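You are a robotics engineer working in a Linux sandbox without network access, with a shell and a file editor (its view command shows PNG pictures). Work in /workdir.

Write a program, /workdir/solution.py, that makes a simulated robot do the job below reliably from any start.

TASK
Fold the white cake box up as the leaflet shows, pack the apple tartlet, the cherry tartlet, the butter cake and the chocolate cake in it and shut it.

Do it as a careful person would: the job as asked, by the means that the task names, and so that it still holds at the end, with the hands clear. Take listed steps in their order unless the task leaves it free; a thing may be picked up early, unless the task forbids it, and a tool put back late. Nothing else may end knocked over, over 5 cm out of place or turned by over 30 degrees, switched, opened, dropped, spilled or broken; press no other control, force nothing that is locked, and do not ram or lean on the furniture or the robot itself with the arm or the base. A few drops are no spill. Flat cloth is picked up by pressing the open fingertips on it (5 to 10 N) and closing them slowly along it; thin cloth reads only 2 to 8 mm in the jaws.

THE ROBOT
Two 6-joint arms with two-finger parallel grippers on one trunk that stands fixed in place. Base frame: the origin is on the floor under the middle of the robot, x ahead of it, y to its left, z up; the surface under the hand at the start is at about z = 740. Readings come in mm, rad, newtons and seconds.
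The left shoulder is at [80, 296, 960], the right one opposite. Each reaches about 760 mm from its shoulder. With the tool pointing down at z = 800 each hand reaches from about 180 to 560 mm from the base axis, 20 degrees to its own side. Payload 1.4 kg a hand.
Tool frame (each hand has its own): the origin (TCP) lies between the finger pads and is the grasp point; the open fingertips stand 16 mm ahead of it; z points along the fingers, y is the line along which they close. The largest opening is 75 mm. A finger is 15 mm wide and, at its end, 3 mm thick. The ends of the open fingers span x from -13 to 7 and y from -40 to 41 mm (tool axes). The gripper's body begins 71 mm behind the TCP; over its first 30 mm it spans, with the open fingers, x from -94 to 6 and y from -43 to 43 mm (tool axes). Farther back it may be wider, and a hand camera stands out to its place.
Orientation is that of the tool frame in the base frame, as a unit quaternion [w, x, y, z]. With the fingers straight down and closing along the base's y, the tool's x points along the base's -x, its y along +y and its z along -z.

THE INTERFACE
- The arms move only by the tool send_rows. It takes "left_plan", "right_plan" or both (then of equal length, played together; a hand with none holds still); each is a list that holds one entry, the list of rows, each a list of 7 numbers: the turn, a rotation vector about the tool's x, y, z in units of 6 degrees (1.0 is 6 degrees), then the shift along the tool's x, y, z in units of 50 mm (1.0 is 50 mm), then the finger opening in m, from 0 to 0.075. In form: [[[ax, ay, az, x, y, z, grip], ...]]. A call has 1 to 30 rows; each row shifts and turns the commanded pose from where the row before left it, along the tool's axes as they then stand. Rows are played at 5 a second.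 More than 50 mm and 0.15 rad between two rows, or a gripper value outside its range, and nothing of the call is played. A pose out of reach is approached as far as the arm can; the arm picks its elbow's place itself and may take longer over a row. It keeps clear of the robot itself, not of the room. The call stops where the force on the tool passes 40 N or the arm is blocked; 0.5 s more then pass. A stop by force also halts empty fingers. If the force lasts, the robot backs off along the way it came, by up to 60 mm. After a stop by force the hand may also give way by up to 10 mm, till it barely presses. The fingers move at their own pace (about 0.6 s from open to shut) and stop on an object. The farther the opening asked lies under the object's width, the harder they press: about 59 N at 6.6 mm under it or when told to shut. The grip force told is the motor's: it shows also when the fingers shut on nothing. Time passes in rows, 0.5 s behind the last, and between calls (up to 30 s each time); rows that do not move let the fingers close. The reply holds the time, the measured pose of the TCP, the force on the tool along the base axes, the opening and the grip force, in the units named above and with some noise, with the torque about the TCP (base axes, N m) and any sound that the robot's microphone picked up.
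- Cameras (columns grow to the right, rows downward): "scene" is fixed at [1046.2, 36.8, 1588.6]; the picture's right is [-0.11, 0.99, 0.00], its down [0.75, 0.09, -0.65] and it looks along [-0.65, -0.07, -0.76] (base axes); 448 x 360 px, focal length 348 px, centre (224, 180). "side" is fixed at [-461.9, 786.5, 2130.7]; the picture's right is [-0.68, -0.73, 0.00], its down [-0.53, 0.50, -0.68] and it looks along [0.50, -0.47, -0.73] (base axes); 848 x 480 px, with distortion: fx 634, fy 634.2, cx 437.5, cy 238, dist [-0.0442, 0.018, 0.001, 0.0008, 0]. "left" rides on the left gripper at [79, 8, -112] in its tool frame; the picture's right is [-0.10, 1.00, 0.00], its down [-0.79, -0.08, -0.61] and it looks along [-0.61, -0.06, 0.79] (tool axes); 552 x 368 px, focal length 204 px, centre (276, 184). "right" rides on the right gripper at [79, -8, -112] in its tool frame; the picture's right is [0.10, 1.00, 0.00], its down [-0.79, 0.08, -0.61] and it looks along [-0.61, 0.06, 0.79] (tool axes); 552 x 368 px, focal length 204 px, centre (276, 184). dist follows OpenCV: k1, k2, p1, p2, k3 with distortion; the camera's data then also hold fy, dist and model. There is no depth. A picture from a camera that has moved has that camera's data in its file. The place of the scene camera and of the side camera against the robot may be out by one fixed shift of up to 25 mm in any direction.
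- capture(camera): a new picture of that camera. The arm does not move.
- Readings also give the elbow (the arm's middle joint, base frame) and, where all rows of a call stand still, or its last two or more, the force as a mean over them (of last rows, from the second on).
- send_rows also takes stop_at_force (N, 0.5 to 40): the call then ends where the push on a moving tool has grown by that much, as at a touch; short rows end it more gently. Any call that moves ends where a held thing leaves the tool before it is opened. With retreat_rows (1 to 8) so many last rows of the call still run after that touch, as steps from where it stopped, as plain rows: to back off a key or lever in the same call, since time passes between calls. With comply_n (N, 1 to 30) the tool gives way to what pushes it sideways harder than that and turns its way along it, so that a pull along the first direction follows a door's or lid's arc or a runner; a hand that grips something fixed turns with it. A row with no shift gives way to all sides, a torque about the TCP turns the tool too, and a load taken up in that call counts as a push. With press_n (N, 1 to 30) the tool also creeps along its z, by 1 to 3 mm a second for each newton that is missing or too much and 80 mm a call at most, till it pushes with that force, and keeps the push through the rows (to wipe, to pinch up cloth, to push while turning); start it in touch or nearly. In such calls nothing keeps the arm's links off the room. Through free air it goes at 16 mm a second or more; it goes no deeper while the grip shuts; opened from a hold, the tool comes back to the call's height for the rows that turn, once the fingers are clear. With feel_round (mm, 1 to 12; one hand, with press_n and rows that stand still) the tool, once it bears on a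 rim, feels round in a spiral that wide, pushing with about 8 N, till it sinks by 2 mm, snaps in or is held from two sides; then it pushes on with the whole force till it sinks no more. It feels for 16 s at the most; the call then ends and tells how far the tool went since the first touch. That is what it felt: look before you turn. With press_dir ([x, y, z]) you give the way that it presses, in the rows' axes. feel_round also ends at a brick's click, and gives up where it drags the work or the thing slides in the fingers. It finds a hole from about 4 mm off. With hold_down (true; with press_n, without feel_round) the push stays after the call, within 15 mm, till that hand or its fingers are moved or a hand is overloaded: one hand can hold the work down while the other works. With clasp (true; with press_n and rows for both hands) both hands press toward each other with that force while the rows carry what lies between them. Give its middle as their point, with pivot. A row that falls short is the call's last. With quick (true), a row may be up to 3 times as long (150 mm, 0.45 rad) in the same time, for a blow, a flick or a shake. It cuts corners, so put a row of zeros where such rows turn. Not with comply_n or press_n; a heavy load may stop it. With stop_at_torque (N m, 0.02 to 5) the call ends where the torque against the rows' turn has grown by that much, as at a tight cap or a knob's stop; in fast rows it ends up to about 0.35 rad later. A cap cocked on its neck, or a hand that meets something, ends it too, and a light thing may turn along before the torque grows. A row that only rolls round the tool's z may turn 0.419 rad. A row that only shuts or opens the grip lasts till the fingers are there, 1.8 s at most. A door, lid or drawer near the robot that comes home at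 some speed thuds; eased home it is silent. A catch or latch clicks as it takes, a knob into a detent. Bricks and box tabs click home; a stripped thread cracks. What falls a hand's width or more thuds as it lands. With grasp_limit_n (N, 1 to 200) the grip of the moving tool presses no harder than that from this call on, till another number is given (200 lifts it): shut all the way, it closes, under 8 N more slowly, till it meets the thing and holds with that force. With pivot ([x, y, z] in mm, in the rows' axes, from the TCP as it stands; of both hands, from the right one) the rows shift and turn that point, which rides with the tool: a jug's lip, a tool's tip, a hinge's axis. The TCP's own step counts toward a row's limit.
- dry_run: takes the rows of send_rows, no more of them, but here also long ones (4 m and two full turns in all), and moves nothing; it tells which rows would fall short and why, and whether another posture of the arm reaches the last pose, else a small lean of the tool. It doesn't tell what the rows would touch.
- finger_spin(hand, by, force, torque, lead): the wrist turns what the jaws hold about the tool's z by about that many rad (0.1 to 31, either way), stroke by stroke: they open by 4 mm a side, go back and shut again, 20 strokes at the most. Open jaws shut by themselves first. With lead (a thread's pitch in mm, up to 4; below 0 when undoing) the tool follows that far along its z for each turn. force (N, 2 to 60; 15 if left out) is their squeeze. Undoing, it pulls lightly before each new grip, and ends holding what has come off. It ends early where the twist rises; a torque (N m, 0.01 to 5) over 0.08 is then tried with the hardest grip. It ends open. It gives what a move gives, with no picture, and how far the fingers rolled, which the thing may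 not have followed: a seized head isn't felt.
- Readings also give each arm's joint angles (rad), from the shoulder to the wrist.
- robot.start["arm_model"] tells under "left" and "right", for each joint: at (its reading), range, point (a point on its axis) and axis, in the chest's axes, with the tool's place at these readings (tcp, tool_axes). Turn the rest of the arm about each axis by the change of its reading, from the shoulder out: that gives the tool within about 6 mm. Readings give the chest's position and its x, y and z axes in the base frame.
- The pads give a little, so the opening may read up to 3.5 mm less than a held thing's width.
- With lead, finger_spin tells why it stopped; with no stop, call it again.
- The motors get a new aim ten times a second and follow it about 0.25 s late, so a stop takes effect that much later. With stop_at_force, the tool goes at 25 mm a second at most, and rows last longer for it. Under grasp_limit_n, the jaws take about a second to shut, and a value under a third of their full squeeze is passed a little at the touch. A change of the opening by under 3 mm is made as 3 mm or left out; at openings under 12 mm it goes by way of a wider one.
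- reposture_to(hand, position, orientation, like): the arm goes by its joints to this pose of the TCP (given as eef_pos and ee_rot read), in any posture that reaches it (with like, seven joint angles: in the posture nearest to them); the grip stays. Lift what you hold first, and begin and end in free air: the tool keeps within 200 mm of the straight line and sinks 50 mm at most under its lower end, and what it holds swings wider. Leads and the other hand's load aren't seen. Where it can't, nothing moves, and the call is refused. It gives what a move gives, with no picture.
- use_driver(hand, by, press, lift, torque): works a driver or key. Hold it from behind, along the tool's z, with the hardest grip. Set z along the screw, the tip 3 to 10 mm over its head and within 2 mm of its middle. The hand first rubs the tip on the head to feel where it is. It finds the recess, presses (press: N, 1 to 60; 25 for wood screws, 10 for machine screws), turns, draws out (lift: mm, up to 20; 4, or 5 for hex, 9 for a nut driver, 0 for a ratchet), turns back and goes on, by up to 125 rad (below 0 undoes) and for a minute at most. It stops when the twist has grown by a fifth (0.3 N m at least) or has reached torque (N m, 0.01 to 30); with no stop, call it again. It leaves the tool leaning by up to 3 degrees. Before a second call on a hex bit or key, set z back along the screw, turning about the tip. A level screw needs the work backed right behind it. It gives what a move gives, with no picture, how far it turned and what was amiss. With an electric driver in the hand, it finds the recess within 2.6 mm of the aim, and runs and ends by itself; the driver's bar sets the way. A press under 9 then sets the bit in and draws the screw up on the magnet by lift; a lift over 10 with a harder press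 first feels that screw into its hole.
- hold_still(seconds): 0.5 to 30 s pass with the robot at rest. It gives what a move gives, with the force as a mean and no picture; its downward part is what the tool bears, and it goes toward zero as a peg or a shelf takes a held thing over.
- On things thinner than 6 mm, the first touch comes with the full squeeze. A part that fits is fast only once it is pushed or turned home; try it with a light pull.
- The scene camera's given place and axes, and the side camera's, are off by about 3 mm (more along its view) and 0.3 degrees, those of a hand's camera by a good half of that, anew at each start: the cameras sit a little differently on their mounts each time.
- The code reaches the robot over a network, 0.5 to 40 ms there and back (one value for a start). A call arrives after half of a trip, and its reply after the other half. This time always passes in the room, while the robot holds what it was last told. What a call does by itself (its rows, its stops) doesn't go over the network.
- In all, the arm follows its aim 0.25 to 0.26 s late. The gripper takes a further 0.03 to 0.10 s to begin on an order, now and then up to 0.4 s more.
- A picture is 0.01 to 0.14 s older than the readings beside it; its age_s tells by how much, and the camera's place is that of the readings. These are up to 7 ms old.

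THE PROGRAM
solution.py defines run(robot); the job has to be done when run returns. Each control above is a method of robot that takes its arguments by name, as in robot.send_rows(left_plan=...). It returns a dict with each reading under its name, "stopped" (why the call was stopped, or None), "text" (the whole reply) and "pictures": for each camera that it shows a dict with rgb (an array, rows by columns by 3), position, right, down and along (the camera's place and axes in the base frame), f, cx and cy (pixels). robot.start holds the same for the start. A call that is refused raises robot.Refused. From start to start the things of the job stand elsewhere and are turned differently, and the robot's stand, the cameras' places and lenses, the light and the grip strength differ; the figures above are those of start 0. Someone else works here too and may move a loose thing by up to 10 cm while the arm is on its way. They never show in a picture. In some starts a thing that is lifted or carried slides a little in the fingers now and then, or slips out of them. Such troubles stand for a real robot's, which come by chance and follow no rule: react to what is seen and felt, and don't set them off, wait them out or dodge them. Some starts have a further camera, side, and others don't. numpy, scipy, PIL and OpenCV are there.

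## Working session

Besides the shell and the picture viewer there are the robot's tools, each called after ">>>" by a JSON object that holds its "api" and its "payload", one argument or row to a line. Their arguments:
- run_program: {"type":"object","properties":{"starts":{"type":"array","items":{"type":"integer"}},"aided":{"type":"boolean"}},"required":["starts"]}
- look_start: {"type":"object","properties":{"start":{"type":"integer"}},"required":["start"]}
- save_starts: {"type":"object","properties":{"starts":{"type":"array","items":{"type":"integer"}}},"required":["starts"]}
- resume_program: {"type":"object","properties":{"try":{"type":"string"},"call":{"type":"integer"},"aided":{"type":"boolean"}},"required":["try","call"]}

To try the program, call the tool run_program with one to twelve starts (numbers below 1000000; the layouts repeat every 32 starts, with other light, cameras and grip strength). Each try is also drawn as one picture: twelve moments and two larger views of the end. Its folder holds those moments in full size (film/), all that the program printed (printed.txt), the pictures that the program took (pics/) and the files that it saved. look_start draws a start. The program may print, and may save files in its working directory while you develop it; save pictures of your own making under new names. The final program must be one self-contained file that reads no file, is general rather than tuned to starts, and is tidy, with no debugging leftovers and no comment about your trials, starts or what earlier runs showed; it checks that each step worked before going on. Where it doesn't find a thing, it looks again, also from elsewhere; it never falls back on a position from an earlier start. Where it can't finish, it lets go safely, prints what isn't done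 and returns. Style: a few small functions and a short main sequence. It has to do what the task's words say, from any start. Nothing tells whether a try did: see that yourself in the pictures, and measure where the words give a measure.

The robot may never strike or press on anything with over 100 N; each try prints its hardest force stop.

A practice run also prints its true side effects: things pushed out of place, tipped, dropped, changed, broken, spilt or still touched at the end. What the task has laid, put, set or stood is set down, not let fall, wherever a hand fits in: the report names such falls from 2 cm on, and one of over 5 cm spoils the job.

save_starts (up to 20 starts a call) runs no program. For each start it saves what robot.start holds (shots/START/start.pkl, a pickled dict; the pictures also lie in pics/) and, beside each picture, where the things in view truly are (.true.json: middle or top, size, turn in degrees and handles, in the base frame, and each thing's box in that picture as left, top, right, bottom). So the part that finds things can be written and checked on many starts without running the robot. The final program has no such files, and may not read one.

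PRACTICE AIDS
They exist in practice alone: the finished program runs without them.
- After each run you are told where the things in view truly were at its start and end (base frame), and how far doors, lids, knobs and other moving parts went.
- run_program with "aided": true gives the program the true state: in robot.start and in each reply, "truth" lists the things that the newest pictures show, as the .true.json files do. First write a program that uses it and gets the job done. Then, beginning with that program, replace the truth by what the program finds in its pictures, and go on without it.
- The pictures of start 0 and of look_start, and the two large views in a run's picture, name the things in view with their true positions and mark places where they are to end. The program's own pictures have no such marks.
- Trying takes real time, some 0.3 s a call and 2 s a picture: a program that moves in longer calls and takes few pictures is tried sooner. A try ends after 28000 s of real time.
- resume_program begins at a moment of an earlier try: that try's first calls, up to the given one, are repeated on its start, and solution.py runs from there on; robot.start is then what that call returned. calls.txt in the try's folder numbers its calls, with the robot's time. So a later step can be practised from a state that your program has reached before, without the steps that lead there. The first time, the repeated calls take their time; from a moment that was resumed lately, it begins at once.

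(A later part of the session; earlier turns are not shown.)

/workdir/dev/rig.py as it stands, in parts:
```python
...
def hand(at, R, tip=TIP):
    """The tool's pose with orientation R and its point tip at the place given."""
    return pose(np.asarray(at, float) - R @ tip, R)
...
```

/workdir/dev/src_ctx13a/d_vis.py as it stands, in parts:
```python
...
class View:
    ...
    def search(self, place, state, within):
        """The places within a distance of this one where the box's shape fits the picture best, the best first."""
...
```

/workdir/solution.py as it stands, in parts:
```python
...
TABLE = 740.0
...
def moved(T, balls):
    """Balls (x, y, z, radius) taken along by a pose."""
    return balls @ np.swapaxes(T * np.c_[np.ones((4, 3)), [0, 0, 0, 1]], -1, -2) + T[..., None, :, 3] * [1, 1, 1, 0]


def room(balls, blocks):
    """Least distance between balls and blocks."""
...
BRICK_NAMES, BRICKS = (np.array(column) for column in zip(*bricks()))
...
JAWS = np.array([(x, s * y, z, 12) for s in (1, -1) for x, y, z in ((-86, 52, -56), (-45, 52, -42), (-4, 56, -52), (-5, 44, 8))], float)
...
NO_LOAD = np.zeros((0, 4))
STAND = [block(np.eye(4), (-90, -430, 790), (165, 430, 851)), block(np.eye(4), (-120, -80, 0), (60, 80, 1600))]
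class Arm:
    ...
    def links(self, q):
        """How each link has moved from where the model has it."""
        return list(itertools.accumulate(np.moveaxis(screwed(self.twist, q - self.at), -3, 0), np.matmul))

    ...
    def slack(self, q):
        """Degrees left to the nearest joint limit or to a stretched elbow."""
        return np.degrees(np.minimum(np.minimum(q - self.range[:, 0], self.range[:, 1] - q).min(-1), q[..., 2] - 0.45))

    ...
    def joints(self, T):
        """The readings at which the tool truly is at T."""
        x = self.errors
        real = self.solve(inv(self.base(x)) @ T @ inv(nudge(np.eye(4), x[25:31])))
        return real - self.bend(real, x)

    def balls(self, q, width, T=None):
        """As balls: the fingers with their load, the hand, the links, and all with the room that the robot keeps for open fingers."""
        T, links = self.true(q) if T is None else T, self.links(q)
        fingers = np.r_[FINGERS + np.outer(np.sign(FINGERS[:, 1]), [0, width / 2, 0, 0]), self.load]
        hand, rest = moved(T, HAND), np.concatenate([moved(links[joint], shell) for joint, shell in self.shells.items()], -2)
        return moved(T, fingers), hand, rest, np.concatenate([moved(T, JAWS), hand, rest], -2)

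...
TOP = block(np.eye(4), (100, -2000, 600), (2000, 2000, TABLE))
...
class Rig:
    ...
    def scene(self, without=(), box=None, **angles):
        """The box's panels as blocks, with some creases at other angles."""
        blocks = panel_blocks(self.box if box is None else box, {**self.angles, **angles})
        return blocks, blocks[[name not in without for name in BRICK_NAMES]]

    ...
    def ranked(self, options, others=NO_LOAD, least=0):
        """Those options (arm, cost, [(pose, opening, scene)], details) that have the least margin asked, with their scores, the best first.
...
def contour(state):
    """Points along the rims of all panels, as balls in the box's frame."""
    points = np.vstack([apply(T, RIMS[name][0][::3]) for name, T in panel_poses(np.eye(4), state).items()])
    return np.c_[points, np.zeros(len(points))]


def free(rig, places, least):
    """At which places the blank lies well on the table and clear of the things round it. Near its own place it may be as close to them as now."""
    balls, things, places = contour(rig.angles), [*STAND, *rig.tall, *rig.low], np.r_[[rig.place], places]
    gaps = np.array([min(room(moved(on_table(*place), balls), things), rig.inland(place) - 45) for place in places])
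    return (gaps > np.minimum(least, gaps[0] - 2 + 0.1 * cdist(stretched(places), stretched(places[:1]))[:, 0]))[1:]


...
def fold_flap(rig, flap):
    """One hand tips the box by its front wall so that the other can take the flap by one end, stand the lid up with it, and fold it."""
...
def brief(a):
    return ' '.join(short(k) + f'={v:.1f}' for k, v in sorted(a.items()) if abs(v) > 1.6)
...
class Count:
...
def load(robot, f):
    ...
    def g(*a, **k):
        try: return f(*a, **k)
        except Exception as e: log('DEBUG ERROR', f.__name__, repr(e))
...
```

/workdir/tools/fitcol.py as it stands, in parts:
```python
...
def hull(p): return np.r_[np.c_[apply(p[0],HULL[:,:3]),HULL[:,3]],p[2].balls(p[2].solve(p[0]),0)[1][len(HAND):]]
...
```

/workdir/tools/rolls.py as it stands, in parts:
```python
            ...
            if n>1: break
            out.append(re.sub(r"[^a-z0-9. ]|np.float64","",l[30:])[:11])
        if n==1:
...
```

```bash
cd /workdir && cat > /tmp/ff.py <<'E'
import sys, os, pickle, itertools, time, re
os.environ['OMP_NUM_THREADS'] = os.environ['OPENBLAS_NUM_THREADS'] = '1'
sys.path.insert(0, '/workdir'); os.chdir('/tmp')
import numpy as np, solution as S
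from solution import *
class Got(Exception): pass
for f in sys.argv[1:]:
    rig = S.load(None, f)
    print(f, rig.place.round(), S.brief(rig.angles), len(rig.tall), len(rig.low))
    def arrange(rig, what, plan, wishes, states=()): raise Got(plan, wishes, states)
    S.arrange = arrange
    try: S.fold_flap(rig, 'flap')
    except Got as g: plan, wishes, states = g.args
    swept = np.vstack([NO_LOAD] + [contour({**rig.angles, **state}) for state in states[::3]])
    cl = dict(zip(plan.__code__.co_freevars, (c.cell_contents for c in plan.__closure__)))
    for place in [(390, 0, -75), (400, 0, -45), (400, 0, -15), (360,0,-90), (420,50,-30), (380,-50,-60)]:
        rig.place = np.array(place, float)
        a = rig.ranked(cl['ways'](), least=-30); b = rig.ranked(cl['holds'](None), least=-30)
        p = plan(-6)
        print('  ', place, 'free', free(rig, np.array([place], float), 12), 'roomy', round(float(room(moved(rig.box, swept[swept[:, 2] > 20]), [*STAND, *rig.tall]))), 'ways', [(o[0].name[0], round(s + o[1], 1)) for s, o in a[:4]], 'holds', [(o[0].name[0], round(s + o[1], 1)) for s, o in b[:3]], [bool(plan(l)) for l in (-6, -3, 0, 2)])
E
python3 /tmp/ff.py 057_start79/470 057_start112/377 057_start145/433 057_start245/406 | sed 's/np.float64//g'
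```

```text
057_start79/470 [321.  25. -91.] fro=89.0 inn=90.0 lbe=95.3 lfe=92.7 ls=96.0 lw=109.2 rbe=95.2 rfe=91.7 rs=88.4 rw=99.8 tab=3.0 top=89.7 3 2
   (390, 0, -75) free [ True] roomy 54 ways [('l', (-5.5)), ('l', (-29.0))] holds [('l', (20.0)), ('l', (20.0)), ('r', (17.2))] [True, False, False, False]
   (400, 0, -45) free [ True] roomy 100 ways [('l', (-5.9)), ('l', (-24.2))] holds [('l', (15.6)), ('l', (15.0)), ('r', (11.5))] [True, False, False, False]
   (400, 0, -15) free [ True] roomy 92 ways [('l', (-2.8)), ('l', (-6.0)), ('l', (-6.2)), ('l', (-11.6))] holds [('r', (8.1)), ('l', (8.1)), ('r', (6.2))] [True, True, False, False]
   (360, 0, -90) free [ True] roomy 13 ways [('l', (-5.5))] holds [('r', (-4.1)), ('l', (-4.1)), ('l', (-8.3))] [False, False, False, False]
   (420, 50, -30) free [ True] roomy 111 ways [('l', (-6.2)), ('l', (-13.2))] holds [('l', (20.0)), ('l', (20.0)), ('l', (20.0))] [False, False, False, False]
   (380, -50, -60) free [ True] roomy 56 ways [('l', (-9.7)), ('l', (-11.9)), ('l', (-16.8)), ('l', (-29.1))] holds [('r', (5.2)), ('r', (3.8)), ('l', (3.8))] [False, False, False, False]
057_start112/377 [345.  -4. -90.] fro=88.6 inn=90.0 lbe=94.4 lfe=92.0 ls=92.3 lw=106.2 rbe=94.9 rfe=90.9 rs=90.2 rw=98.7 tab=3.0 top=89.9 6 2
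   (390, 0, -75) free [ True] roomy 112 ways [('l', (-8.7))] holds [('l', (20.0)), ('l', (20.0)), ('r', (20.0))] [False, False, False, False]
   (400, 0, -45) free [ True] roomy 109 ways [('l', (-9.7)), ('l', (-27.4))] holds [('l', (20.0)), ('l', (20.0)), ('l', (20.0))] [False, False, False, False]
   (400, 0, -15) free [ True] roomy 128 ways [('l', (-0.6)), ('l', (-4.2)), ('l', (-12.1)), ('l', (-17.6))] holds [('l', (20.0)), ('r', (20.0)), ('r', (20.0))] [True, True, False, False]
   (360, 0, -90) free [ True] roomy 100 ways [('l', (-8.7))] holds [('r', (-4.1)), ('l', (-4.1)), ('l', (-9.3))] [False, False, False, False]
   (420, 50, -30) free [ True] roomy 134 ways [('l', (-4.2)), ('l', (-17.3))] holds [('l', (20.0)), ('l', (20.0)), ('l', (20.0))] [True, False, False, False]
   (380, -50, -60) free [ True] roomy 92 ways [('l', (-7.4)), ('l', (-15.1)), ('l', (-19.9))] holds [('l', (20.0)), ('l', (20.0)), ('r', (17.6))] [False, False, False, False]
057_start145/433 [343.  -3. -91.] fro=89.4 inn=90.0 lbe=93.4 lfe=91.3 ls=92.7 lw=105.5 rbe=90.3 rfe=91.5 rs=83.9 rw=97.9 tab=3.0 top=90.0 5 2
   (390, 0, -75) free [ True] roomy 75 ways [('l', (-8.7))] holds [('l', (20.0)), ('l', (20.0)), ('l', (18.3))] [False, False, False, False]
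   (400, 0, -45) free [ True] roomy 109 ways [('l', (-8.1)), ('l', (-25.5))] holds [('l', (20.0)), ('l', (20.0)), ('l', (20.0))] [False, False, False, False]
   (400, 0, -15) free [ True] roomy 128 ways [('l', (-0.6)), ('l', (-5.9)), ('l', (-14.0)), ('l', (-19.1))] holds [('r', (20.0)), ('l', (20.0)), ('r', (20.0))] [True, True, False, False]
   (360, 0, -90) free [ True] roomy 62 ways [('l', (-10.5))] holds [('r', (-4.1)), ('l', (-4.1)), ('l', (-7.2))] [False, False, False, False]
   (420, 50, -30) free [ True] roomy 135 ways [('l', (-5.9)), ('l', (-16.4))] holds [('l', (20.0)), ('l', (20.0)), ('l', (20.0))] [True, False, False, False]
   (380, -50, -60) free [ True] roomy 93 ways [('l', (-4.9)), ('l', (-12.3)), ('l', (-17.0))] holds [('l', (20.0)), ('l', (20.0)), ('r', (18.3))] [True, False, False, False]
057_start245/406 [335.  -2. -94.] fro=87.4 inn=90.0 lbe=92.4 lfe=92.0 ls=86.4 lw=104.5 rbe=90.0 rfe=89.4 rs=89.0 rw=106.3 tab=3.0 top=89.9 4 2
   (390, 0, -75) free [ True] roomy 111 ways [('l', (-8.7)), ('l', (-27.4))] holds [('r', (20.0)), ('r', (20.0)), ('l', (20.0))] [False, False, False, False]
   (400, 0, -45) free [ True] roomy 108 ways [('l', (-6.5)), ('l', (-24.5))] holds [('l', (20.0)), ('l', (20.0)), ('l', (19.1))] [False, False, False, False]
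   (400, 0, -15) free [ True] roomy 125 ways [('l', (-2.9)), ('l', (-8.4)), ('l', (-13.6)), ('l', (-15.1))] holds [('r', (20.0)), ('l', (20.0)), ('r', (20.0))] [True, True, False, False]
   (360, 0, -90) free [ True] roomy 99 ways [('l', (-8.7)), ('r', (-8.8))] holds [('r', (-4.1)), ('l', (-4.1)), ('r', (-7.5))] [False, False, False, False]
   (420, 50, -30) free [ True] roomy 133 ways [('l', (-8.4)), ('l', (-14.1))] holds [('l', (20.0)), ('l', (20.0)), ('l', (20.0))] [False, False, False, False]
   (380, -50, -60) free [ True] roomy 91 ways [('l', (-5.5)), ('l', (-12.0)), ('l', (-16.9)), ('l', (-27.4))] holds [('l', (20.0)), ('l', (20.0)), ('r', (19.8))] [True, False, False, False]
```

```bash
cd /workdir && cat > tools/why.py <<'E'
"""terms(rig, option): the binding margin terms of an option."""
import numpy as np
from solution import *
def terms(rig, option):
    arm, out = option[0], {}
    for k, (T, width, scene, *_) in enumerate(option[2]):
        q = arm.joints(T); fingers, hand, links, hull = arm.balls(q, width, T); things = [*STAND, *rig.tall, *rig.low]
        own = np.linalg.norm(hand[..., None, :3] - links[..., None, 4:, :3], axis=-1) - hand[..., 3:] - links[..., None, 4:, 3]
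        names = [n for n, b in zip(BRICK_NAMES, scene[0])]
        d = {'slack': 2.5 * arm.slack(q), 'hull-table': room(hull[len(JAWS):], [TOP]) - 5, 'hull-things': room(hull[len(JAWS):], things) - 5, 'fing-things': room(fingers, things) - 3,
             'fing-table': 4 * ((fingers[:, 2] - fingers[:, 3]).min() - TABLE + 7), 'own': own.min() + 10, 'stand': room(hull, STAND) - 10}
        for n, b in zip(BRICK_NAMES, scene[0]):
            d['hull-' + n] = min(d.get('hull-' + n, 99), room(hull[len(JAWS):], [b]) - 5)
            if any(np.allclose(b, c) for c in scene[1]): d['fing-' + n] = min(d.get('fing-' + n, 99), 4 * room(fingers, [b]))
        for n, v in d.items():
            if v < out.get(n, (99,))[0]: out[n] = (round(float(v), 1), k)
    return sorted(out.items(), key=lambda kv: kv[1])[:3]
E
sed -i 's/^class Got/sys.path.insert(0, "\/workdir\/tools"); from why import terms\nclass Got/' /tmp/ff.py && sed '/^    for place/,$d' /tmp/ff.py > /tmp/ff2.py && cat >> /tmp/ff2.py <<'E'
    for w in (107, 97):
      rig.angles.update({'left wing': w, 'right wing': w})
      try: S.fold_flap(rig, 'flap')
      except Got as g: plan, wishes, states = g.args
      cl = dict(zip(plan.__code__.co_freevars, (c.cell_contents for c in plan.__closure__)))
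      for place in [(390, 0, -75), (400, 0, -45), (400, 0, -15)]:
        rig.place = np.array(place, float)
        a = rig.ranked(cl['ways'](), least=-30)
        print(w, place)
        for s, o in a[:3]: print('    ', o[0].name, o[4][:3, 3].round(), o[4][:3, 2].round(2), o[4][:3, 0].round(2), terms(rig, o))
E
python3 /tmp/ff2.py 057_start112/377 | sed 's/np.float64//g; s/np.str_//g'
```

```text
057_start112/377 [345.  -4. -90.] fro=88.6 inn=90.0 lbe=94.4 lfe=92.0 ls=92.3 lw=106.2 rbe=94.9 rfe=90.9 rs=90.2 rw=98.7 tab=3.0 top=89.9 6 2
107 (390, 0, -75)
     left [-72. 286.   0.] [ 1. -0.  0.] [-0. -1.  0.] [('fing-left wing', (-8.6, 7)), ('slack', (11.1, 7)), ('own', (35.1, 5))]
107 (400, 0, -45)
     left [-69. 294.   0.] [ 0.9 -0.5  0. ] [-0.5 -0.9  0. ] [('slack', (-9.7, 7)), ('fing-left wing', (-1.4, 7)), ('own', (36.2, 0))]
     left [-71. 291.   0.] [ 0.9 -0.3  0. ] [-0.3 -0.9  0. ] [('slack', (-27.4, 7)), ('fing-left wing', (-4.0, 7)), ('stand', (35.3, 7))]
107 (400, 0, -15)
     left [-69. 294.   0.] [ 0.9 -0.5  0. ] [-0.5 -0.9  0. ] [('fing-left wing', (-1.4, 7)), ('slack', (30.7, 7)), ('own', (37.8, 7))]
     left [-68. 296.   0.] [ 0.8 -0.6  0. ] [-0.6 -0.8  0. ] [('fing-left wing', (-3.3, 7)), ('slack', (32.2, 7)), ('own', (41.1, 7))]
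     left [-66. 298.   0.] [ 0.6 -0.8  0. ] [-0.8 -0.6  0. ] [('fing-left wing', (-9.8, 7)), ('slack', (20.6, 7)), ('own', (38.7, 7))]
97 (390, 0, -75)
     left [-72. 286.   0.] [ 1. -0.  0.] [-0. -1.  0.] [('fing-left wing', (-14.6, 7)), ('slack', (11.1, 7)), ('own', (35.1, 5))]
97 (400, 0, -45)
     left [-69. 294.   0.] [ 0.9 -0.5  0. ] [-0.5 -0.9  0. ] [('fing-left wing', (-18.2, 7)), ('slack', (-9.7, 7)), ('own', (36.2, 0))]
     left [-71. 291.   0.] [ 0.9 -0.3  0. ] [-0.3 -0.9  0. ] [('slack', (-27.4, 7)), ('fing-left wing', (-11.6, 7)), ('stand', (35.3, 7))]
97 (400, 0, -15)
     left [-66. 298.   0.] [ 0.6 -0.8  0. ] [-0.8 -0.6  0. ] [('fing-left wing', (-4.0, 7)), ('slack', (20.6, 7)), ('hull-left wing', (35.6, 7))]
     left [-68. 296.   0.] [ 0.8 -0.6  0. ] [-0.6 -0.8  0. ] [('fing-left wing', (-14.1, 7)), ('slack', (32.2, 7)), ('hull-left wing', (37.3, 7))]
     left [-71. 291.   0.] [ 0.9 -0.3  0. ] [-0.3 -0.9  0. ] [('slack', (-17.6, 7)), ('fing-left wing', (-11.6, 7)), ('stand', (21.0, 7))]
```

```bash
cd /workdir && for s in 112 145 211 245 278 314 386; do echo "$s $(grep -A1 -h "plan fold the flap" runs/057_start$s/log.txt | head -1 | tools/F 60) $(awk '/plan fold the flap/{p=1} p' runs/057_start$s/log.txt | grep -E "^ [0-9]+ (bent|free)" | head -2 | sed -E 's/.*(bac=[0-9.]+).*(fla=[0-9.]+).*(lid=[-0-9.]+)?.*/\1 \2/' | tr '\n' ' ')"; done; cat src/j_shut.py; awk '/STEP shut/{p=1} p' runs/057_start386/log.txt | tools/F 230 | sed -E 's/ (lbe|rbe|lfe|rfe|inn|top|fro)=[0-9.]*//g' | head -50
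```

```text
112 plan fold the flap ('left', (0.0)) ('right', (0.0))  487 bent off [-3.   3.8 -4.7] [-0.7  0.   0.5] F [ 0.6 -0.7  0.3] w 2.2 60.3 oF [0.  0.  1.8] | [397.   2. 742. -30.   0.] fla=113.7 fro=90.0 inn=91.4 lfe=89.6 ls=89.2 lw=91.2 lid=4.5 rfe=89.6 rs=91.6 top=89.2  491 free off [ 0.8  1.1 -1.7] [-0.2 -0.2  0. ] F [ 1.4  0.5 -0.6] w 34.0 0.1 oF [ 0.3 -0.4  1.2] | [398.   0. 742. -30.   0.] fla=65.1 fro=90.1 inn=91.4 lfe=89.6 ls=89.2 lw=91.2 rbe=91.6 rfe=89.6 rs=91.6 top=89.2 
145 plan fold the flap ('left', (0.0)) ('right', (0.0))  516 bent off [ 1.4  3.8 -1.4] [-1.   0.1  0.1] F [1.6 0.3 1.8] w 1.9 59.8 oF [-1.1 -0.1  1.2] | [406.   1. 742. -19.   0.] fla=112.1 fro=90.2 inn=91.8 lfe=89.7 lw=90.3 lid=4.6 rbe=88.3 rfe=89.7 rs=90.4 top=88.9  520 free off [-0.5  2.1 -3.5] [-0.3  0.2 -0. ] F [ 0.1  0.5 -0.8] w 34.1 0.2 oF [-1.  -1.1  3. ] | [406.   1. 742. -20.   0.] fla=64.1 fro=90.1 inn=91.8 lfe=89.7 ls=91.6 lw=90.3 rbe=88.3 rfe=89.7 rs=90.4 top=88.9 
211 plan fold the flap ('right', 0.0) ('left', (0.0))  413 bent off [-1.2  1.8 -1. ] [-0.4  0.   0. ] F [ 0.3 -0.4  1.1] w 2.0 56.9 oF [0.1 0.5 2.1] | [ 419.   24.  743. -159.    1.] fla=113.0 fro=89.5 inn=90.1 lbe=91.8 lfe=89.6 ls=89.3 lid=4.7 rfe=89.6 rw=87.8 top=90.5  417 free off [-0.6  0.2 -0.8] [-0.4  0.5  0.1] F [-1.7  0.7  0.4] w 34.0 0.0 oF [0.  0.9 3.3] | [ 420.   24.  743. -159.    1.] fla=63.9 fro=89.5 inn=90.1 lbe=91.8 lfe=89.6 ls=89.3 rfe=89.6 rs=90.8 rw=87.8 top=90.5 
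245 plan fold the flap ('left', (0.0)) ('right', (0.0))  484 bent off [ 2.8 -1.1 -0.5] [-0.9  0.  -1. ] F [ 0.1 -2.1  2.2] w 2.0 54.1 oF [-1.4 -0.4  3.2] | [395.   2. 742. -21.   0.] fla=106.6 fro=89.5 inn=90.9 lfe=89.6 lw=92.5 lid=17.0 rbe=88.5 rfe=89.6 rs=89.2 top=89.7  488 free off [ 1.3  1.1 -1.4] [ 0.  -0.3 -0.1] F [ 0.4  0.4 -1.2] w 34.0 0.1 oF [ 0.4 -0.7  3. ] | [395.   2. 742. -20.   0.] fla=61.0 fro=89.5 inn=90.8 lfe=89.6 ls=91.3 lw=92.5 rbe=88.5 rfe=89.6 rs=89.2 top=89.7 
278 plan fold the flap ('left', 0.0) ('right', (0.0))  462 bent off [ 0.3  2.8 -2. ] [-0.5  0.3  0.3] F [ 1.1 -1.2  1.9] w 1.9 57.7 oF [-1.7 -1.3  2.5] | [391.   4. 742. -20.   0.] fla=111.6 fro=89.5 inn=90.2 lfe=89.6 ls=89.3 lw=92.9 lid=4.9 rfe=89.6 rs=89.3 top=90.4  466 free off [-0.5  0.5 -2. ] [-0.6  0.1 -0. ] F [-0.6  1.3 -0.4] w 33.8 0.0 oF [ 0.1 -0.6  3.2] | [391.   4. 741. -20.   0.] fla=62.6 fro=89.7 inn=90.2 lfe=89.6 ls=89.3 lw=92.7 rbe=91.8 rfe=89.6 rs=89.3 top=90.4 
314 plan fold the flap ('right', 0.0) ('left', (0.0))  376 bent off [ 0.7  2.7 -1.4] [-0.5 -0.2 -0.5] F [-1.1 -1.5  0.2] w 2.2 54.1 oF [ 1.2 -0.3  0.8] | [ 378.   21.  743. -150.    1.] fla=112.3 fro=89.5 inn=91.1 lfe=89.6 ls=89.2 lid=4.4 rfe=89.6 rs=91.4 rw=90.0 top=89.5  380 free off [-0.3 -0.4  1.9] [-0.2  0.4 -0.3] F [-0.9 -0.7 -1. ] w 33.9 0.1 oF [ 0.6 -0.7  2.6] | [ 377.   22.  742. -149.    0.] fla=63.4 fro=89.5 inn=91.1 lbe=88.3 lfe=89.6 ls=89.2 rfe=89.6 rs=91.4 rw=90.0 top=89.6 
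386 plan fold the flap ('left', 0.0) ('right', (0.0))  447 bent off [ 0.7  2.2 -4.5] [-0.6  0.7 -0.5] F [-0.9 -1.3  0.5] w 2.1 54.9 oF [ 0.7 -0.3  2. ] | [397.   0. 742. -20.   0.] fla=113.0 fro=89.5 inn=90.7 lfe=89.6 lw=91.0 lid=4.5 rbe=89.1 rfe=89.6 rs=90.0 top=89.8  451 free off [ 0.6  2.5 -1. ] [-0.5 -0.1 -0.4] F [ 1.2  0.2 -0.9] w 34.1 0.1 oF [0.3 0.4 2.3] | [397.   0. 742. -20.   0.] fla=64.2 fro=89.5 inn=90.8 lfe=89.6 ls=89.2 lw=91.0 rbe=89.1 rfe=89.6 rs=90.0 top=89.8 


LID = 'back', 'lid', 'flap', 'right wing', 'left wing', 'right back ear', 'left back ear'
BEAK = turn(X, 45) @ np.c_[Y, X, -Z]
CUP, POKE = 50, 26  # How far from their creases the lid and the flap are pushed.
FED = {'back': 86, 'lid': 66, 'flap': 102}, {'lid': 83}


def cupping(state, lean, flip, spare=0):
    """The open hand with one fingertip on the lid and, once that is well over, the other behind the back wall: pose, opening, lever."""
    F = panel_poses(np.eye(4), state)['lid']
    lever, angle = np.interp(state['back'] + state['lid'], (95, 130), (118, CUP)), np.radians(max(state['lid'], 55))
    span = CUP * np.sin(angle) + 2, CUP * np.cos(angle) + 15
    R = turn(X, -np.degrees(np.arctan2(span[1], span[0]))) @ facing(Y, -Z, lean, flip)
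    width = min(np.hypot(*span) + spare, 75)
    return tool_at(apply(F, [0, 120.7 + lever, -SKIN - 5 * abs(R[2, 0])]), R, TIP - flip * width / 2 * Y), width, lever


def shutting(rig, states):
    """Ways to bring the lid over."""
    scenes = {k: rig.scene(LID, **states[k]) for k in np.linspace(0, len(states) - 1, 8).astype(int)}
    for arm, lean, flip in itertools.product(rig.arms, (0, -12, 12, -24, 24), (1, -1)):
        stations = [(*cupping(states[k], lean, flip, 20)[:2], scenes[k]) for k in scenes]
        stations = [(pose([0, 30, up]) @ stations[0][0], *stations[0][1:]) for up in (45, 0)] + stations
        yield arm, abs(lean) / 3, [(rig.box @ T, *rest) for T, *rest in stations], (lean, flip)


def poking(state, rest):
    """The shut fingers, set steeper than they rest, with their foremost corner against the flap."""
    F = panel_poses(np.eye(4), state)['flap']
    return tool_at(apply(F, [0, 259 + POKE, -SKIN]), rest[:3, :3] @ turn(Y, -20), [6, 0, 16])


def tucking(rig, lids, flaps):
    """Ways for the shut fingers to lie on the front wall while the lid comes over, and then to push the flap in."""
    scenes = [rig.scene(DOUBLE, **state) for state in lids[::5]]
    for arm, swivel in itertools.product(rig.arms, (0, 10, -10, 20, -20)):
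        T = tool_at([0, -70.5, 48], turn(Z, swivel) @ BEAK, [-10, 0, 10])
        stations = [(pose([0, -20, 40]) @ T, scenes[0])] + [(pose(6 * Z) @ T, scene) for scene in scenes]
        stations += [(pose([0, -20, 45]) @ poking(flaps[0], T), scenes[-1])]
        stations += [(poking(state, T), rig.scene(('lid', 'flap', *DOUBLE), **state)) for state in flaps[::5]]
        yield arm, abs(swivel) / 4, [(rig.box @ T, 0, scene) for T, scene in stations], T


def bring_over(rig, arm, style, lids):
    """Push the back wall up and the lid over, with as much force as the fingertip turns out to need, and set the other behind the wall."""
    start, more = cupping(lids[0], *style, 20)[0], 0
    steer(rig, arm, [(pose([0, y, z]) @ start, NO_PUSH, 75) for y, z in ((30, 30), (30, 15), (30, 0), (20, 0), (10, 0))])
    for part in [*np.array_split(lids, 4), lids[-1:]]:
        rows = []
        for state in part:
            T, width, lever = cupping(state, *style, 20)
            normal = panel_poses(np.eye(4), state)['lid'][:3, 2]
            moment = 200 * min(1, 0.2 + (state['back'] + state['lid'] - lids[0]['back'] - lids[0]['lid']) / 40)
            rows.append((T, (moment / (lever + 47 * (state['back'] < 90)) + more) * normal, width))
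        steer(rig, arm, rows)
        more = np.clip(more + 0.6 * arm.lag(rig.box[:3, :3] @ normal), -2, 3); log('   more', more)
    peek(rig, 'over', arm)
    steer(rig, arm, [(T, rows[-1][1], width) for T, width, _ in (cupping(state, *style, spare) for spare in (12, 8, 4, 0, 0))])
    rig.angles = state; peek(rig, 'cupped', arm)


def rim_height(rig, arm, loose):
    """Look how the lid stands, and tell how high its front edge is."""
    if not rig.search(arm, loose, []):
        raise Trouble('the lid is not to be seen')
    return apply(panel_poses(np.eye(4), rig.angles)['lid'], 259 * Y)[2]


def feed_in(rig, arm, style, helper, rest):
    """One hand pushes the flap in while the other lowers the lid, till the flap is behind the front wall."""
    sent = rig.angles['lid']
    rig.travel(helper, rig.box @ pose([0, -20, 45]) @ poking(rig.angles, rest))
    rim_height(rig, helper, ['lid', 'flap'])
    seen, B, more = rig.angles, rig.box[:3, :3], np.zeros(3)
    ahead, states = np.clip(sent - seen['lid'], -6, 6), sweep(seen, *FED, step=3)
    steer(rig, helper, [(pose([0, -by, 2.5 * by]) @ poking(seen, rest), NO_PUSH) for by in (14, 10, 7, 4, 2)]); peek(rig, 'touch', helper)

    def rows(state, fade=1, off=0):
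        frames = panel_poses(np.eye(4), state)
        poke = 190 / POKE * (state['flap'] - seen['flap']) / (max(105, seen['flap'] / KEEPS) - seen['flap']) * frames['flap'][:3, 2] + more
        push = np.interp(state['flap'] + state['lid'], (0, 156, 174), (2, 2, 5.5)) * frames['lid'][:3, 2]
        T, width, _ = cupping({'back': 90, 'lid': state['back'] + state['lid'] - 90 + ahead}, *style)
        return ((rig.box @ T, width, B @ [0, min(push[1], -0.7 * fade * poke[1]), push[2]]),
                (rig.box @ pose([0, -off, 0]) @ poking(state, rest), 0, fade * B @ poke))

    def play(steps):
        rig.together({hand: tuple(zip(*column)) for hand, column in zip((arm, helper), zip(*steps))})

    for n, part in enumerate(np.array_split(states, 7) + [states[-1:] * 2] * 4):
        play([rows(state) for state in part])
        rig.angles = part[-1]; peek(rig, f'flap {more}', helper)
        if n >= 6 and rim_height(rig, helper, ['lid']) < 79:
            break
        more += [0, *(0.5 * helper.lag(B @ way) for way in (Y, Z))] if n < 6 else [0, 0.7, -0.7]
    else:
        raise Trouble('the flap does not go in')
    play([rows(states[-1], fade, off) for fade, off in ((0.6, 0), (0.3, 2), (0, 5), (0, 12), (0, 20), (0, 30))]); peek(rig, 'out', helper)


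def shut(rig, _):
    """Bring the lid over while the box is held by its front wall, feed the flap in and press the lid home."""
    lids = sweep({'lid': 0, **rig.angles}, {'back': 90, 'lid': max(8, rig.angles.get('lid', 0))}, {'lid': 58}, step=4)
    flaps = sweep(lids[-1], *FED, step=3)
    plan = lambda least: best_pair(rig, shutting(rig, lids + flaps[::3]), lambda _: tucking(rig, lids, flaps), least)
    (arm, _, stations, style), (helper, _, posts, rest) = arrange(rig, 'shut the lid', plan, [(390, 0, 0), (460, 0, 0)])
    rig.make_room(arm)
    rig.travel(helper, *posts[0][:2])
    rig.look(helper)
    steer(rig, helper, [(pose(up * Z) @ rest, NO_PUSH) for up in (30, 20, 12, 6, 2)] + [(rest, -force * Z) for force in (2, 5, 8, 10)]); peek(rig, 'holding', helper)
    rig.travel(arm, *stations[0][:2])
    bring_over(rig, arm, style, lids)
    steer(rig, helper, [(rest, -5 * Z)] + [(pose([0, y, z]) @ rest, NO_PUSH) for y, z in ((0, 0), (0, 5), (-15, 8), (-30, 8), (-45, 8))])
    feed_in(rig, arm, style, helper, rest)
    T = pose([0, 16, 2]) @ rest
    rig.go(helper, rig.box @ pose([0, -45, 45]) @ T)
    steer(rig, helper, [(pose([0, y, z]) @ T, -force * Z) for y, z, force in (
        (-20, 45, 0), (0, 45, 0), (0, 35, 0), (0, 26, 1), (0, 18, 3), (0, 10, 4), (0, 4, 5), (0, 0, 7), (0, 0, 12))]); peek(rig, 'home', helper)
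    rig.go(arm, backed(arm.true(arm.aim), 50), 75)
    rig.wait(8)
    steer(rig, helper, [(pose(z * Z) @ T, -force * Z) for z, force in ((0, 8), (0, 4), (0, 0), (5, 0), (15, 0), (30, 0), (50, 0))]); peek(rig, 'shut', helper)
    rig.angles.update(back=88, lid=93, flap=86)
    survey(rig, LID[:3])
STEP shut lid 1261.9
plan shut the lid ('left', 4.0) ('right', 5.0)
 look567 118 131 194 [0.1 -2.8 0.8 0 0 0.4] 
 569 holding off [-1.6 -2.5 -1.7] [-0.9 0.1 -0 ] F [-2.7 -1.5 11 ] w 0.0 42.1 | [397 -3 741 -20 0.] bac=38.4 ls=89.2 rs=90.0
 more -0.4
 more -1.1
 more -1.0
 more -0.9
 more -0.9
 578 over off [-3.5 -7.6 4.6] [-1.9 0.4 -0.4] F [1.9 0.8 1.5] w 74.9 0.1 | [397 -3 741 -20 0.] bac=90.5 fla=64.1 lid=54.4
 580 cupped off [-3.6 -3.1 -0.1] [-0.9 0.4 -0.2] F [2.4 1.8 0.8] w 60.6 0.1 | [396 -3 741 -20 0.] bac=90.6 fla=64.1 lid=56.6
 look583 220 229 280 [1.2 -3.1 -0.8 0 -0.1 0.6] fla:64~2/64 lid:58~1/57 
 585 touch off [-1.5 -2.2 -0.7] [-0.3 0.6 0.3] F [0.3 -0.8 0.4] w 0.0 42.1 | [396 -3 741 -20 0.] bac=90.6 fla=64.1 lw=91.0 lid=56.8 rw=97.9
 587 flap [0 0 0.] off [-1.2 -3.5 -2.1] [-0.5 0.9 0.2] F [0.9 -1 1.1] w 0.0 42.6 | [396 -4 741 -19 0.] bac=90.5 fla=69.7 lw=91.0 lid=57.7 rw=97.9
 589 flap [0 0.4 0.2] off [-1.3 -1.5 -2.1] [-0.3 0.3 0.2] F [-0.5 -2.5 1 ] w 0.0 42.1 | [396 -4 741 -19 0.] bac=90.5 fla=82.5 lw=91.0 lid=58.0
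 591 flap [0 0.6 0.5] off [-1.2 0.6 -1.9] [0.1 0.3 0.1] F [-1.1 -2.9 1.7] w 0.0 42.8 | [396 -4 741 -19 0.] bac=90.5 fla=95.0 lw=91.0 lid=58.6
 593 flap [0 0.5 0.8] off [-1.3 2.9 -0 ] [0.6 -0.1 0.4] F [-1 -4.7 1.5] w 0.0 42.0 | [396 -4 741 -19 0.] bac=90.5 fla=107.5 lw=91.0 lid=59.6
 595 flap [0 0.2 0.8] off [0.1 6.3 3.1] [1.1 -0.2 0.4] F [-0 -3.9 0.9] w 0.0 42.5 | [396 -4 741 -19 0.] bac=90.6 fla=121.7 lid=62.7
 597 flap [0 -0.5 0.4] off [0.5 6.5 4 ] [1.2 -0.5 0.7] F [0.2 -3.3 0 ] w 0.0 42.7 | [395 -4 741 -19 0.] bac=90.5 fla=123.9 lid=71.6
 599 flap [0 -1.3 -0.2] off [0.3 5.7 4.5] [0.9 -0.2 0.5] F [1.2 -3.1 1.1] w 0.0 42.4 | [395 -4 741 -19 0.] bac=90.4 fla=123.0 lid=77.5
 look600 89 141 183 none
 look600 69 73 92 [9.9 -12.9 -2.2 -0.2 -0.9 4.3] bac:86~1/90 fla:102~2/123 lid:9~8/78 BELIED
TROUBLE the lid is not to be seen
 look606 185 208 398 [13.8 6.7 7.4 -0 -2.5 2.3] bac:49~3/0 fla:101~8/72 lid:45~3/44 
 look608 98 109 152 [1.2 -1.8 -2 0.1 -0 0.1] lbe:93~1/89 bac:49~3/51 fla:101~8/72 lid:45~3/44 
 look613 214 222 296 [-0.2 0.2 0.8 -0 -0 0 ] lbe:93~1/89 bac:51~2/52 fla:101~8/72 lid:46~2/46 
 look615 149 163 163 [-2.9 -0.7 -1 -0 0 -0.1] fla:74~2/72 
survey [397.9 -9.8 -15.4] [395 -12 741 -16 0.] low 0 tall 1
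STEP shut lid 1351.1
plan shut the lid ('left', 4.0) ('right', 5.0)
 look620 120 128 208 [-0 -0.1 0.1 0 -0 -0 ] lbe:93~1/89 
 622 holding off [1.3 0.8 -1 ] [-0.3 -0.2 -0.5] F [-0.5 -0.7 12.8] w 0.0 40.5 | [395 -12 741 -16 0.] bac=44.8 ls=89.2 rs=90.0
 more -0.4
 more -0.9
 more 1.7
 more 3.0
 more 3.0
 630 over off [-3.2 -13.2 26.3] [-5.2 0.6 -0.6] F [0.1 3.4 13 ] w 74.4 0.1 | [395 -12 741 -16 0.] bac=90.6 fla=72.1 lid=53.3
 632 cupped off [-2.4 -5.4 16.7] [-2.8 0.8 0.2] F [-0.6 4.8 10.1] w 60.3 0.1 | [395 -12 741 -16 0.] bac=90.6 fla=72.1 lid=53.2
 look636 245 250 309 [0.8 -1.5 -0.4 0 -0.1 0.3] lw:94~1/89 fla:73~3/72 lid:55~1/53 
 638 touch off [-1.5 -1.3 -0.1] [-0.4 0.3 -0.1] F [-1.4 -0.6 1.4] w 0.0 40.6 | [395 -13 741 -16 0.] bac=90.6 fla=72.1 lw=88.6 lid=53.2 rw=96.7
 640 flap [0 0 0.] off [-1.1 -1.4 -0.2] [-0.5 0.4 -0.2] F [0.6 -0.6 0.9] w 0.0 40.3 | [395 -13 741 -16 0.] bac=90.6 fla=77.8 lw=88.6 lid=54.8 rw=96.7
 642 flap [0 0.2 0 ] off [-1.2 -1.4 -2 ] [-0.5 0.4 -0.1] F [1 -0.3 1 ] w 0.0 40.3 | [395 -13 741 -16 0.] bac=90.5 fla=89.5 lw=88.6 lid=57.3
 644 flap [0 0.3 0.3] off [1 2.3 -0.6] [0.2 -0.2 0.1] F [1 -0.5 0.4] w 0.0 40.8 | [395 -13 741 -16 0.] bac=90.6 fla=105.4 lw=88.6 lid=55.6
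 646 flap [0 0.1 0.4] off [0.8 4.8 1.4] [0.6 -0.5 0.3] F [-1.4 -1.5 0.7] w 0.0 40.2 | [395 -14 741 -16 0.] bac=90.6 fla=105.5 lw=88.6 lid=51.8
 648 flap [0 -0.5 0.2] off [1.4 7.1 4.2] [0.9 -0.7 0.3] F [0.2 -1.4 0.9] w 0.0 40.1 | [395 -14 741 -16 0.] bac=90.6 fla=110.8 lid=55.7
 650 flap [0 -1.4 -0.4] off [1.5 4.2 2.5] [0.7 -0.6 0.4] F [0.6 -0.3 -0.2] w 0.0 40.4 | [395 -14 741 -16 0.] bac=90.5 fla=106.8 lid=61.2
 652 flap [0 -1.9 -0.7] off [0.8 3.9 4 ] [0.8 -0.4 0.3] F [-0.2 -0.9 2.8] w 0.0 40.7 | [395 -14 741 -16 0.] bac=90.5 fla=106.3 lid=65.5
 look653 98 106 151 [-0.8 -1.5 -1.7 0.2 0.3 -0.7] fla:103~2/106 lid:69~1/66 
 655 flap [0 -1.2 -1.4] off [0 6.1 5.3] [1 -0.3 0.7] F [-0.2 -1.6 3.3] w 0.0 39.6 | [395 -14 741 -16 0.] bac=90.5 fla=105.7 lid=65.1
```

```bash
cd /workdir && for f in runs/05[37]_start*/log.txt; do grep -q "STEP shut" $f && echo "$(echo $f | cut -d/ -f2) $(awk '/STEP shut/{n++} n==1' $f | grep -E "^ [0-9]+ (touch|flap|out|home|shut)" | sed -E 's/^ [0-9]+ (.).*\|/\1/' | python3 -c "
import sys,re
for l in sys.stdin:
    g=lambda k:(re.search(k+r'=(-?\d+)',l) or [0,'?'])[1]
    print(l[0].replace('f','')+g('fla')+'/'+g('lid'),end=' ')")"; done;  awk '/STEP shut/{n++} n>=2' runs/057_start386/log.txt | grep -E "^ [0-9]+ (over|touch|out|home|shut)|TROUBLE" | tools/F 230 | sed -E 's/ (lbe|rbe|lfe|rfe|inn|top|fro)=[0-9.]*//g; s/\] \[[^]]*\] F/] F/'
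```

```text
053_start1 t59/54 62/59 66/63 73/69 82/73 88/76 85/77 89/89 o87/91 h84/93 s84/93 
053_start10 t59/58 62/59 72/61 82/63 93/68 95/74 88/78 92/84 o89/89 h84/94 s84/93 
053_start11 t59/58 61/59 70/60 81/61 95/62 101/66 103/76 103/84 o91/86 h85/94 s84/93 
053_start13 t60/57 66/58 74/59 88/61 99/64 101/71 106/78 102/84 o91/86 h84/93 s84/93 
053_start3 t57/61 57/65 62/66 72/68 85/70 84/76 76/78 76/78 o57/82 h9/87 s25/72 
053_start6 t58/58 60/59 69/61 78/64 85/68 94/71 95/77 91/85 o90/86 h84/93 s84/93 
053_start8 t58/58 61/60 69/63 80/64 91/66 89/74 87/78 90/86 o89/89 h84/94 s84/94 
053_start9 t61/56 65/57 79/59 87/62 94/66 97/73 104/78 102/84 o90/87 h84/93 s84/93 
057_start112 t64/58 66/60 77/62 88/63 100/64 104/74 103/81 89/89 o86/93 h84/93 s84/93 
057_start145 t63/61 67/61 77/61 93/61 102/62 119/62 119/70 121/77 o91/81 h85/93 s84/93 
057_start211 t63/50 75/50 85/53 97/55 109/57 125/59 132/67 126/77 o91/80 h86/93 s86/93 
057_start278 t62/56 63/57 73/59 88/60 101/60 120/60 128/68 122/77 o91/81 h86/92 s86/92 
057_start314 t63/55 68/56 78/58 89/62 101/62 107/67 111/76 112/82 o90/87 h84/93 s84/93 
057_start386 t64/56 69/57 82/58 95/58 107/59 121/62 123/71 123/77 
 630 over off [-3.2 -13.2 26.3] F [0.1 3.4 13 ] w 74.4 0.1 | [395 -12 741 -16 0.] bac=90.6 fla=72.1 lid=53.3
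 638 touch off [-1.5 -1.3 -0.1] F [-1.4 -0.6 1.4] w 0.0 40.6 | [395 -13 741 -16 0.] bac=90.6 fla=72.1 lw=88.6 lid=53.2 rw=96.7
TROUBLE the lid is not to be seen
 694 over off [-1.1 -13.8 26.3] F [0.9 2.9 11.4] w 74.4 0.0 | [394 -23 741 -15 0.] bac=90.6 fla=62.7 lid=52.7
 701 touch off [-1.2 -1 -1.1] F [-0.9 -0.5 0.7] w 0.0 42.4 | [394 -24 741 -15 0.] bac=90.6 fla=62.7 lw=86.9 lid=50.7 rw=95.6
TROUBLE the flap does not go in
 757 over off [0 -13.2 25.9] F [-0.9 4.3 11.4] w 74.1 0.0 | [389 -37 741 -17 0.] bac=90.6 fla=67.3 lid=51.4
 764 touch off [-1 -0.7 -1.2] F [0 -1.1 0.4] w 0.0 42.4 | [389 -37 741 -17 0.] bac=90.6 fla=67.3 lw=86.8 lid=51.3 rw=94.6
TROUBLE the lid is not to be seen
 819 over off [-0.5 -14.2 26.2] F [0.9 3.7 12.3] w 73.8 0.0 | [388 -44 741 -17 0.] bac=90.6 fla=67.2 lid=53.7
 826 touch off [1 0.6 1.1] F [-0.1 -0.8 1.5] w 0.0 42.1 | [388 -45 741 -17 0.] bac=90.6 fla=67.2 lw=86.9 lid=53.5 rw=93.2
TROUBLE the flap does not go in
 882 over off [-1.5 -8.2 1.1] F [0 0.2 1.6] w 74.9 0.1 | [386 -54 741 -17 0.] bac=85.5 fla=57.7 lid=66.2
 890 touch off [-1.1 -2.3 -2 ] F [-0.8 -0.9 1.3] w 0.0 42.3 | [386 -54 741 -17 0.] bac=90.0 fla=57.8 lw=87.1 lid=63.4 rw=92.5
 907 out off [-1.8 2.1 1.4] F [0.9 0.8 -1 ] w 0.0 42.2 | [385 -57 741 -17 0.] bac=86.0 fla=91.7 lid=80.1
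 910 home off [-3.7 -7 -4.4] F [-1.4 -2.8 17.8] w 0.0 42.6 | [385 -57 741 -17 0.] bac=88.3 fla=85.6 lid=93.0
 914 shut off [0.9 0.3 -0.3] F [-0.3 -0.5 -1.6] w 0.0 42.5 | [385 -57 741 -17 0.] bac=87.6 fla=86.3 lid=93.4
```

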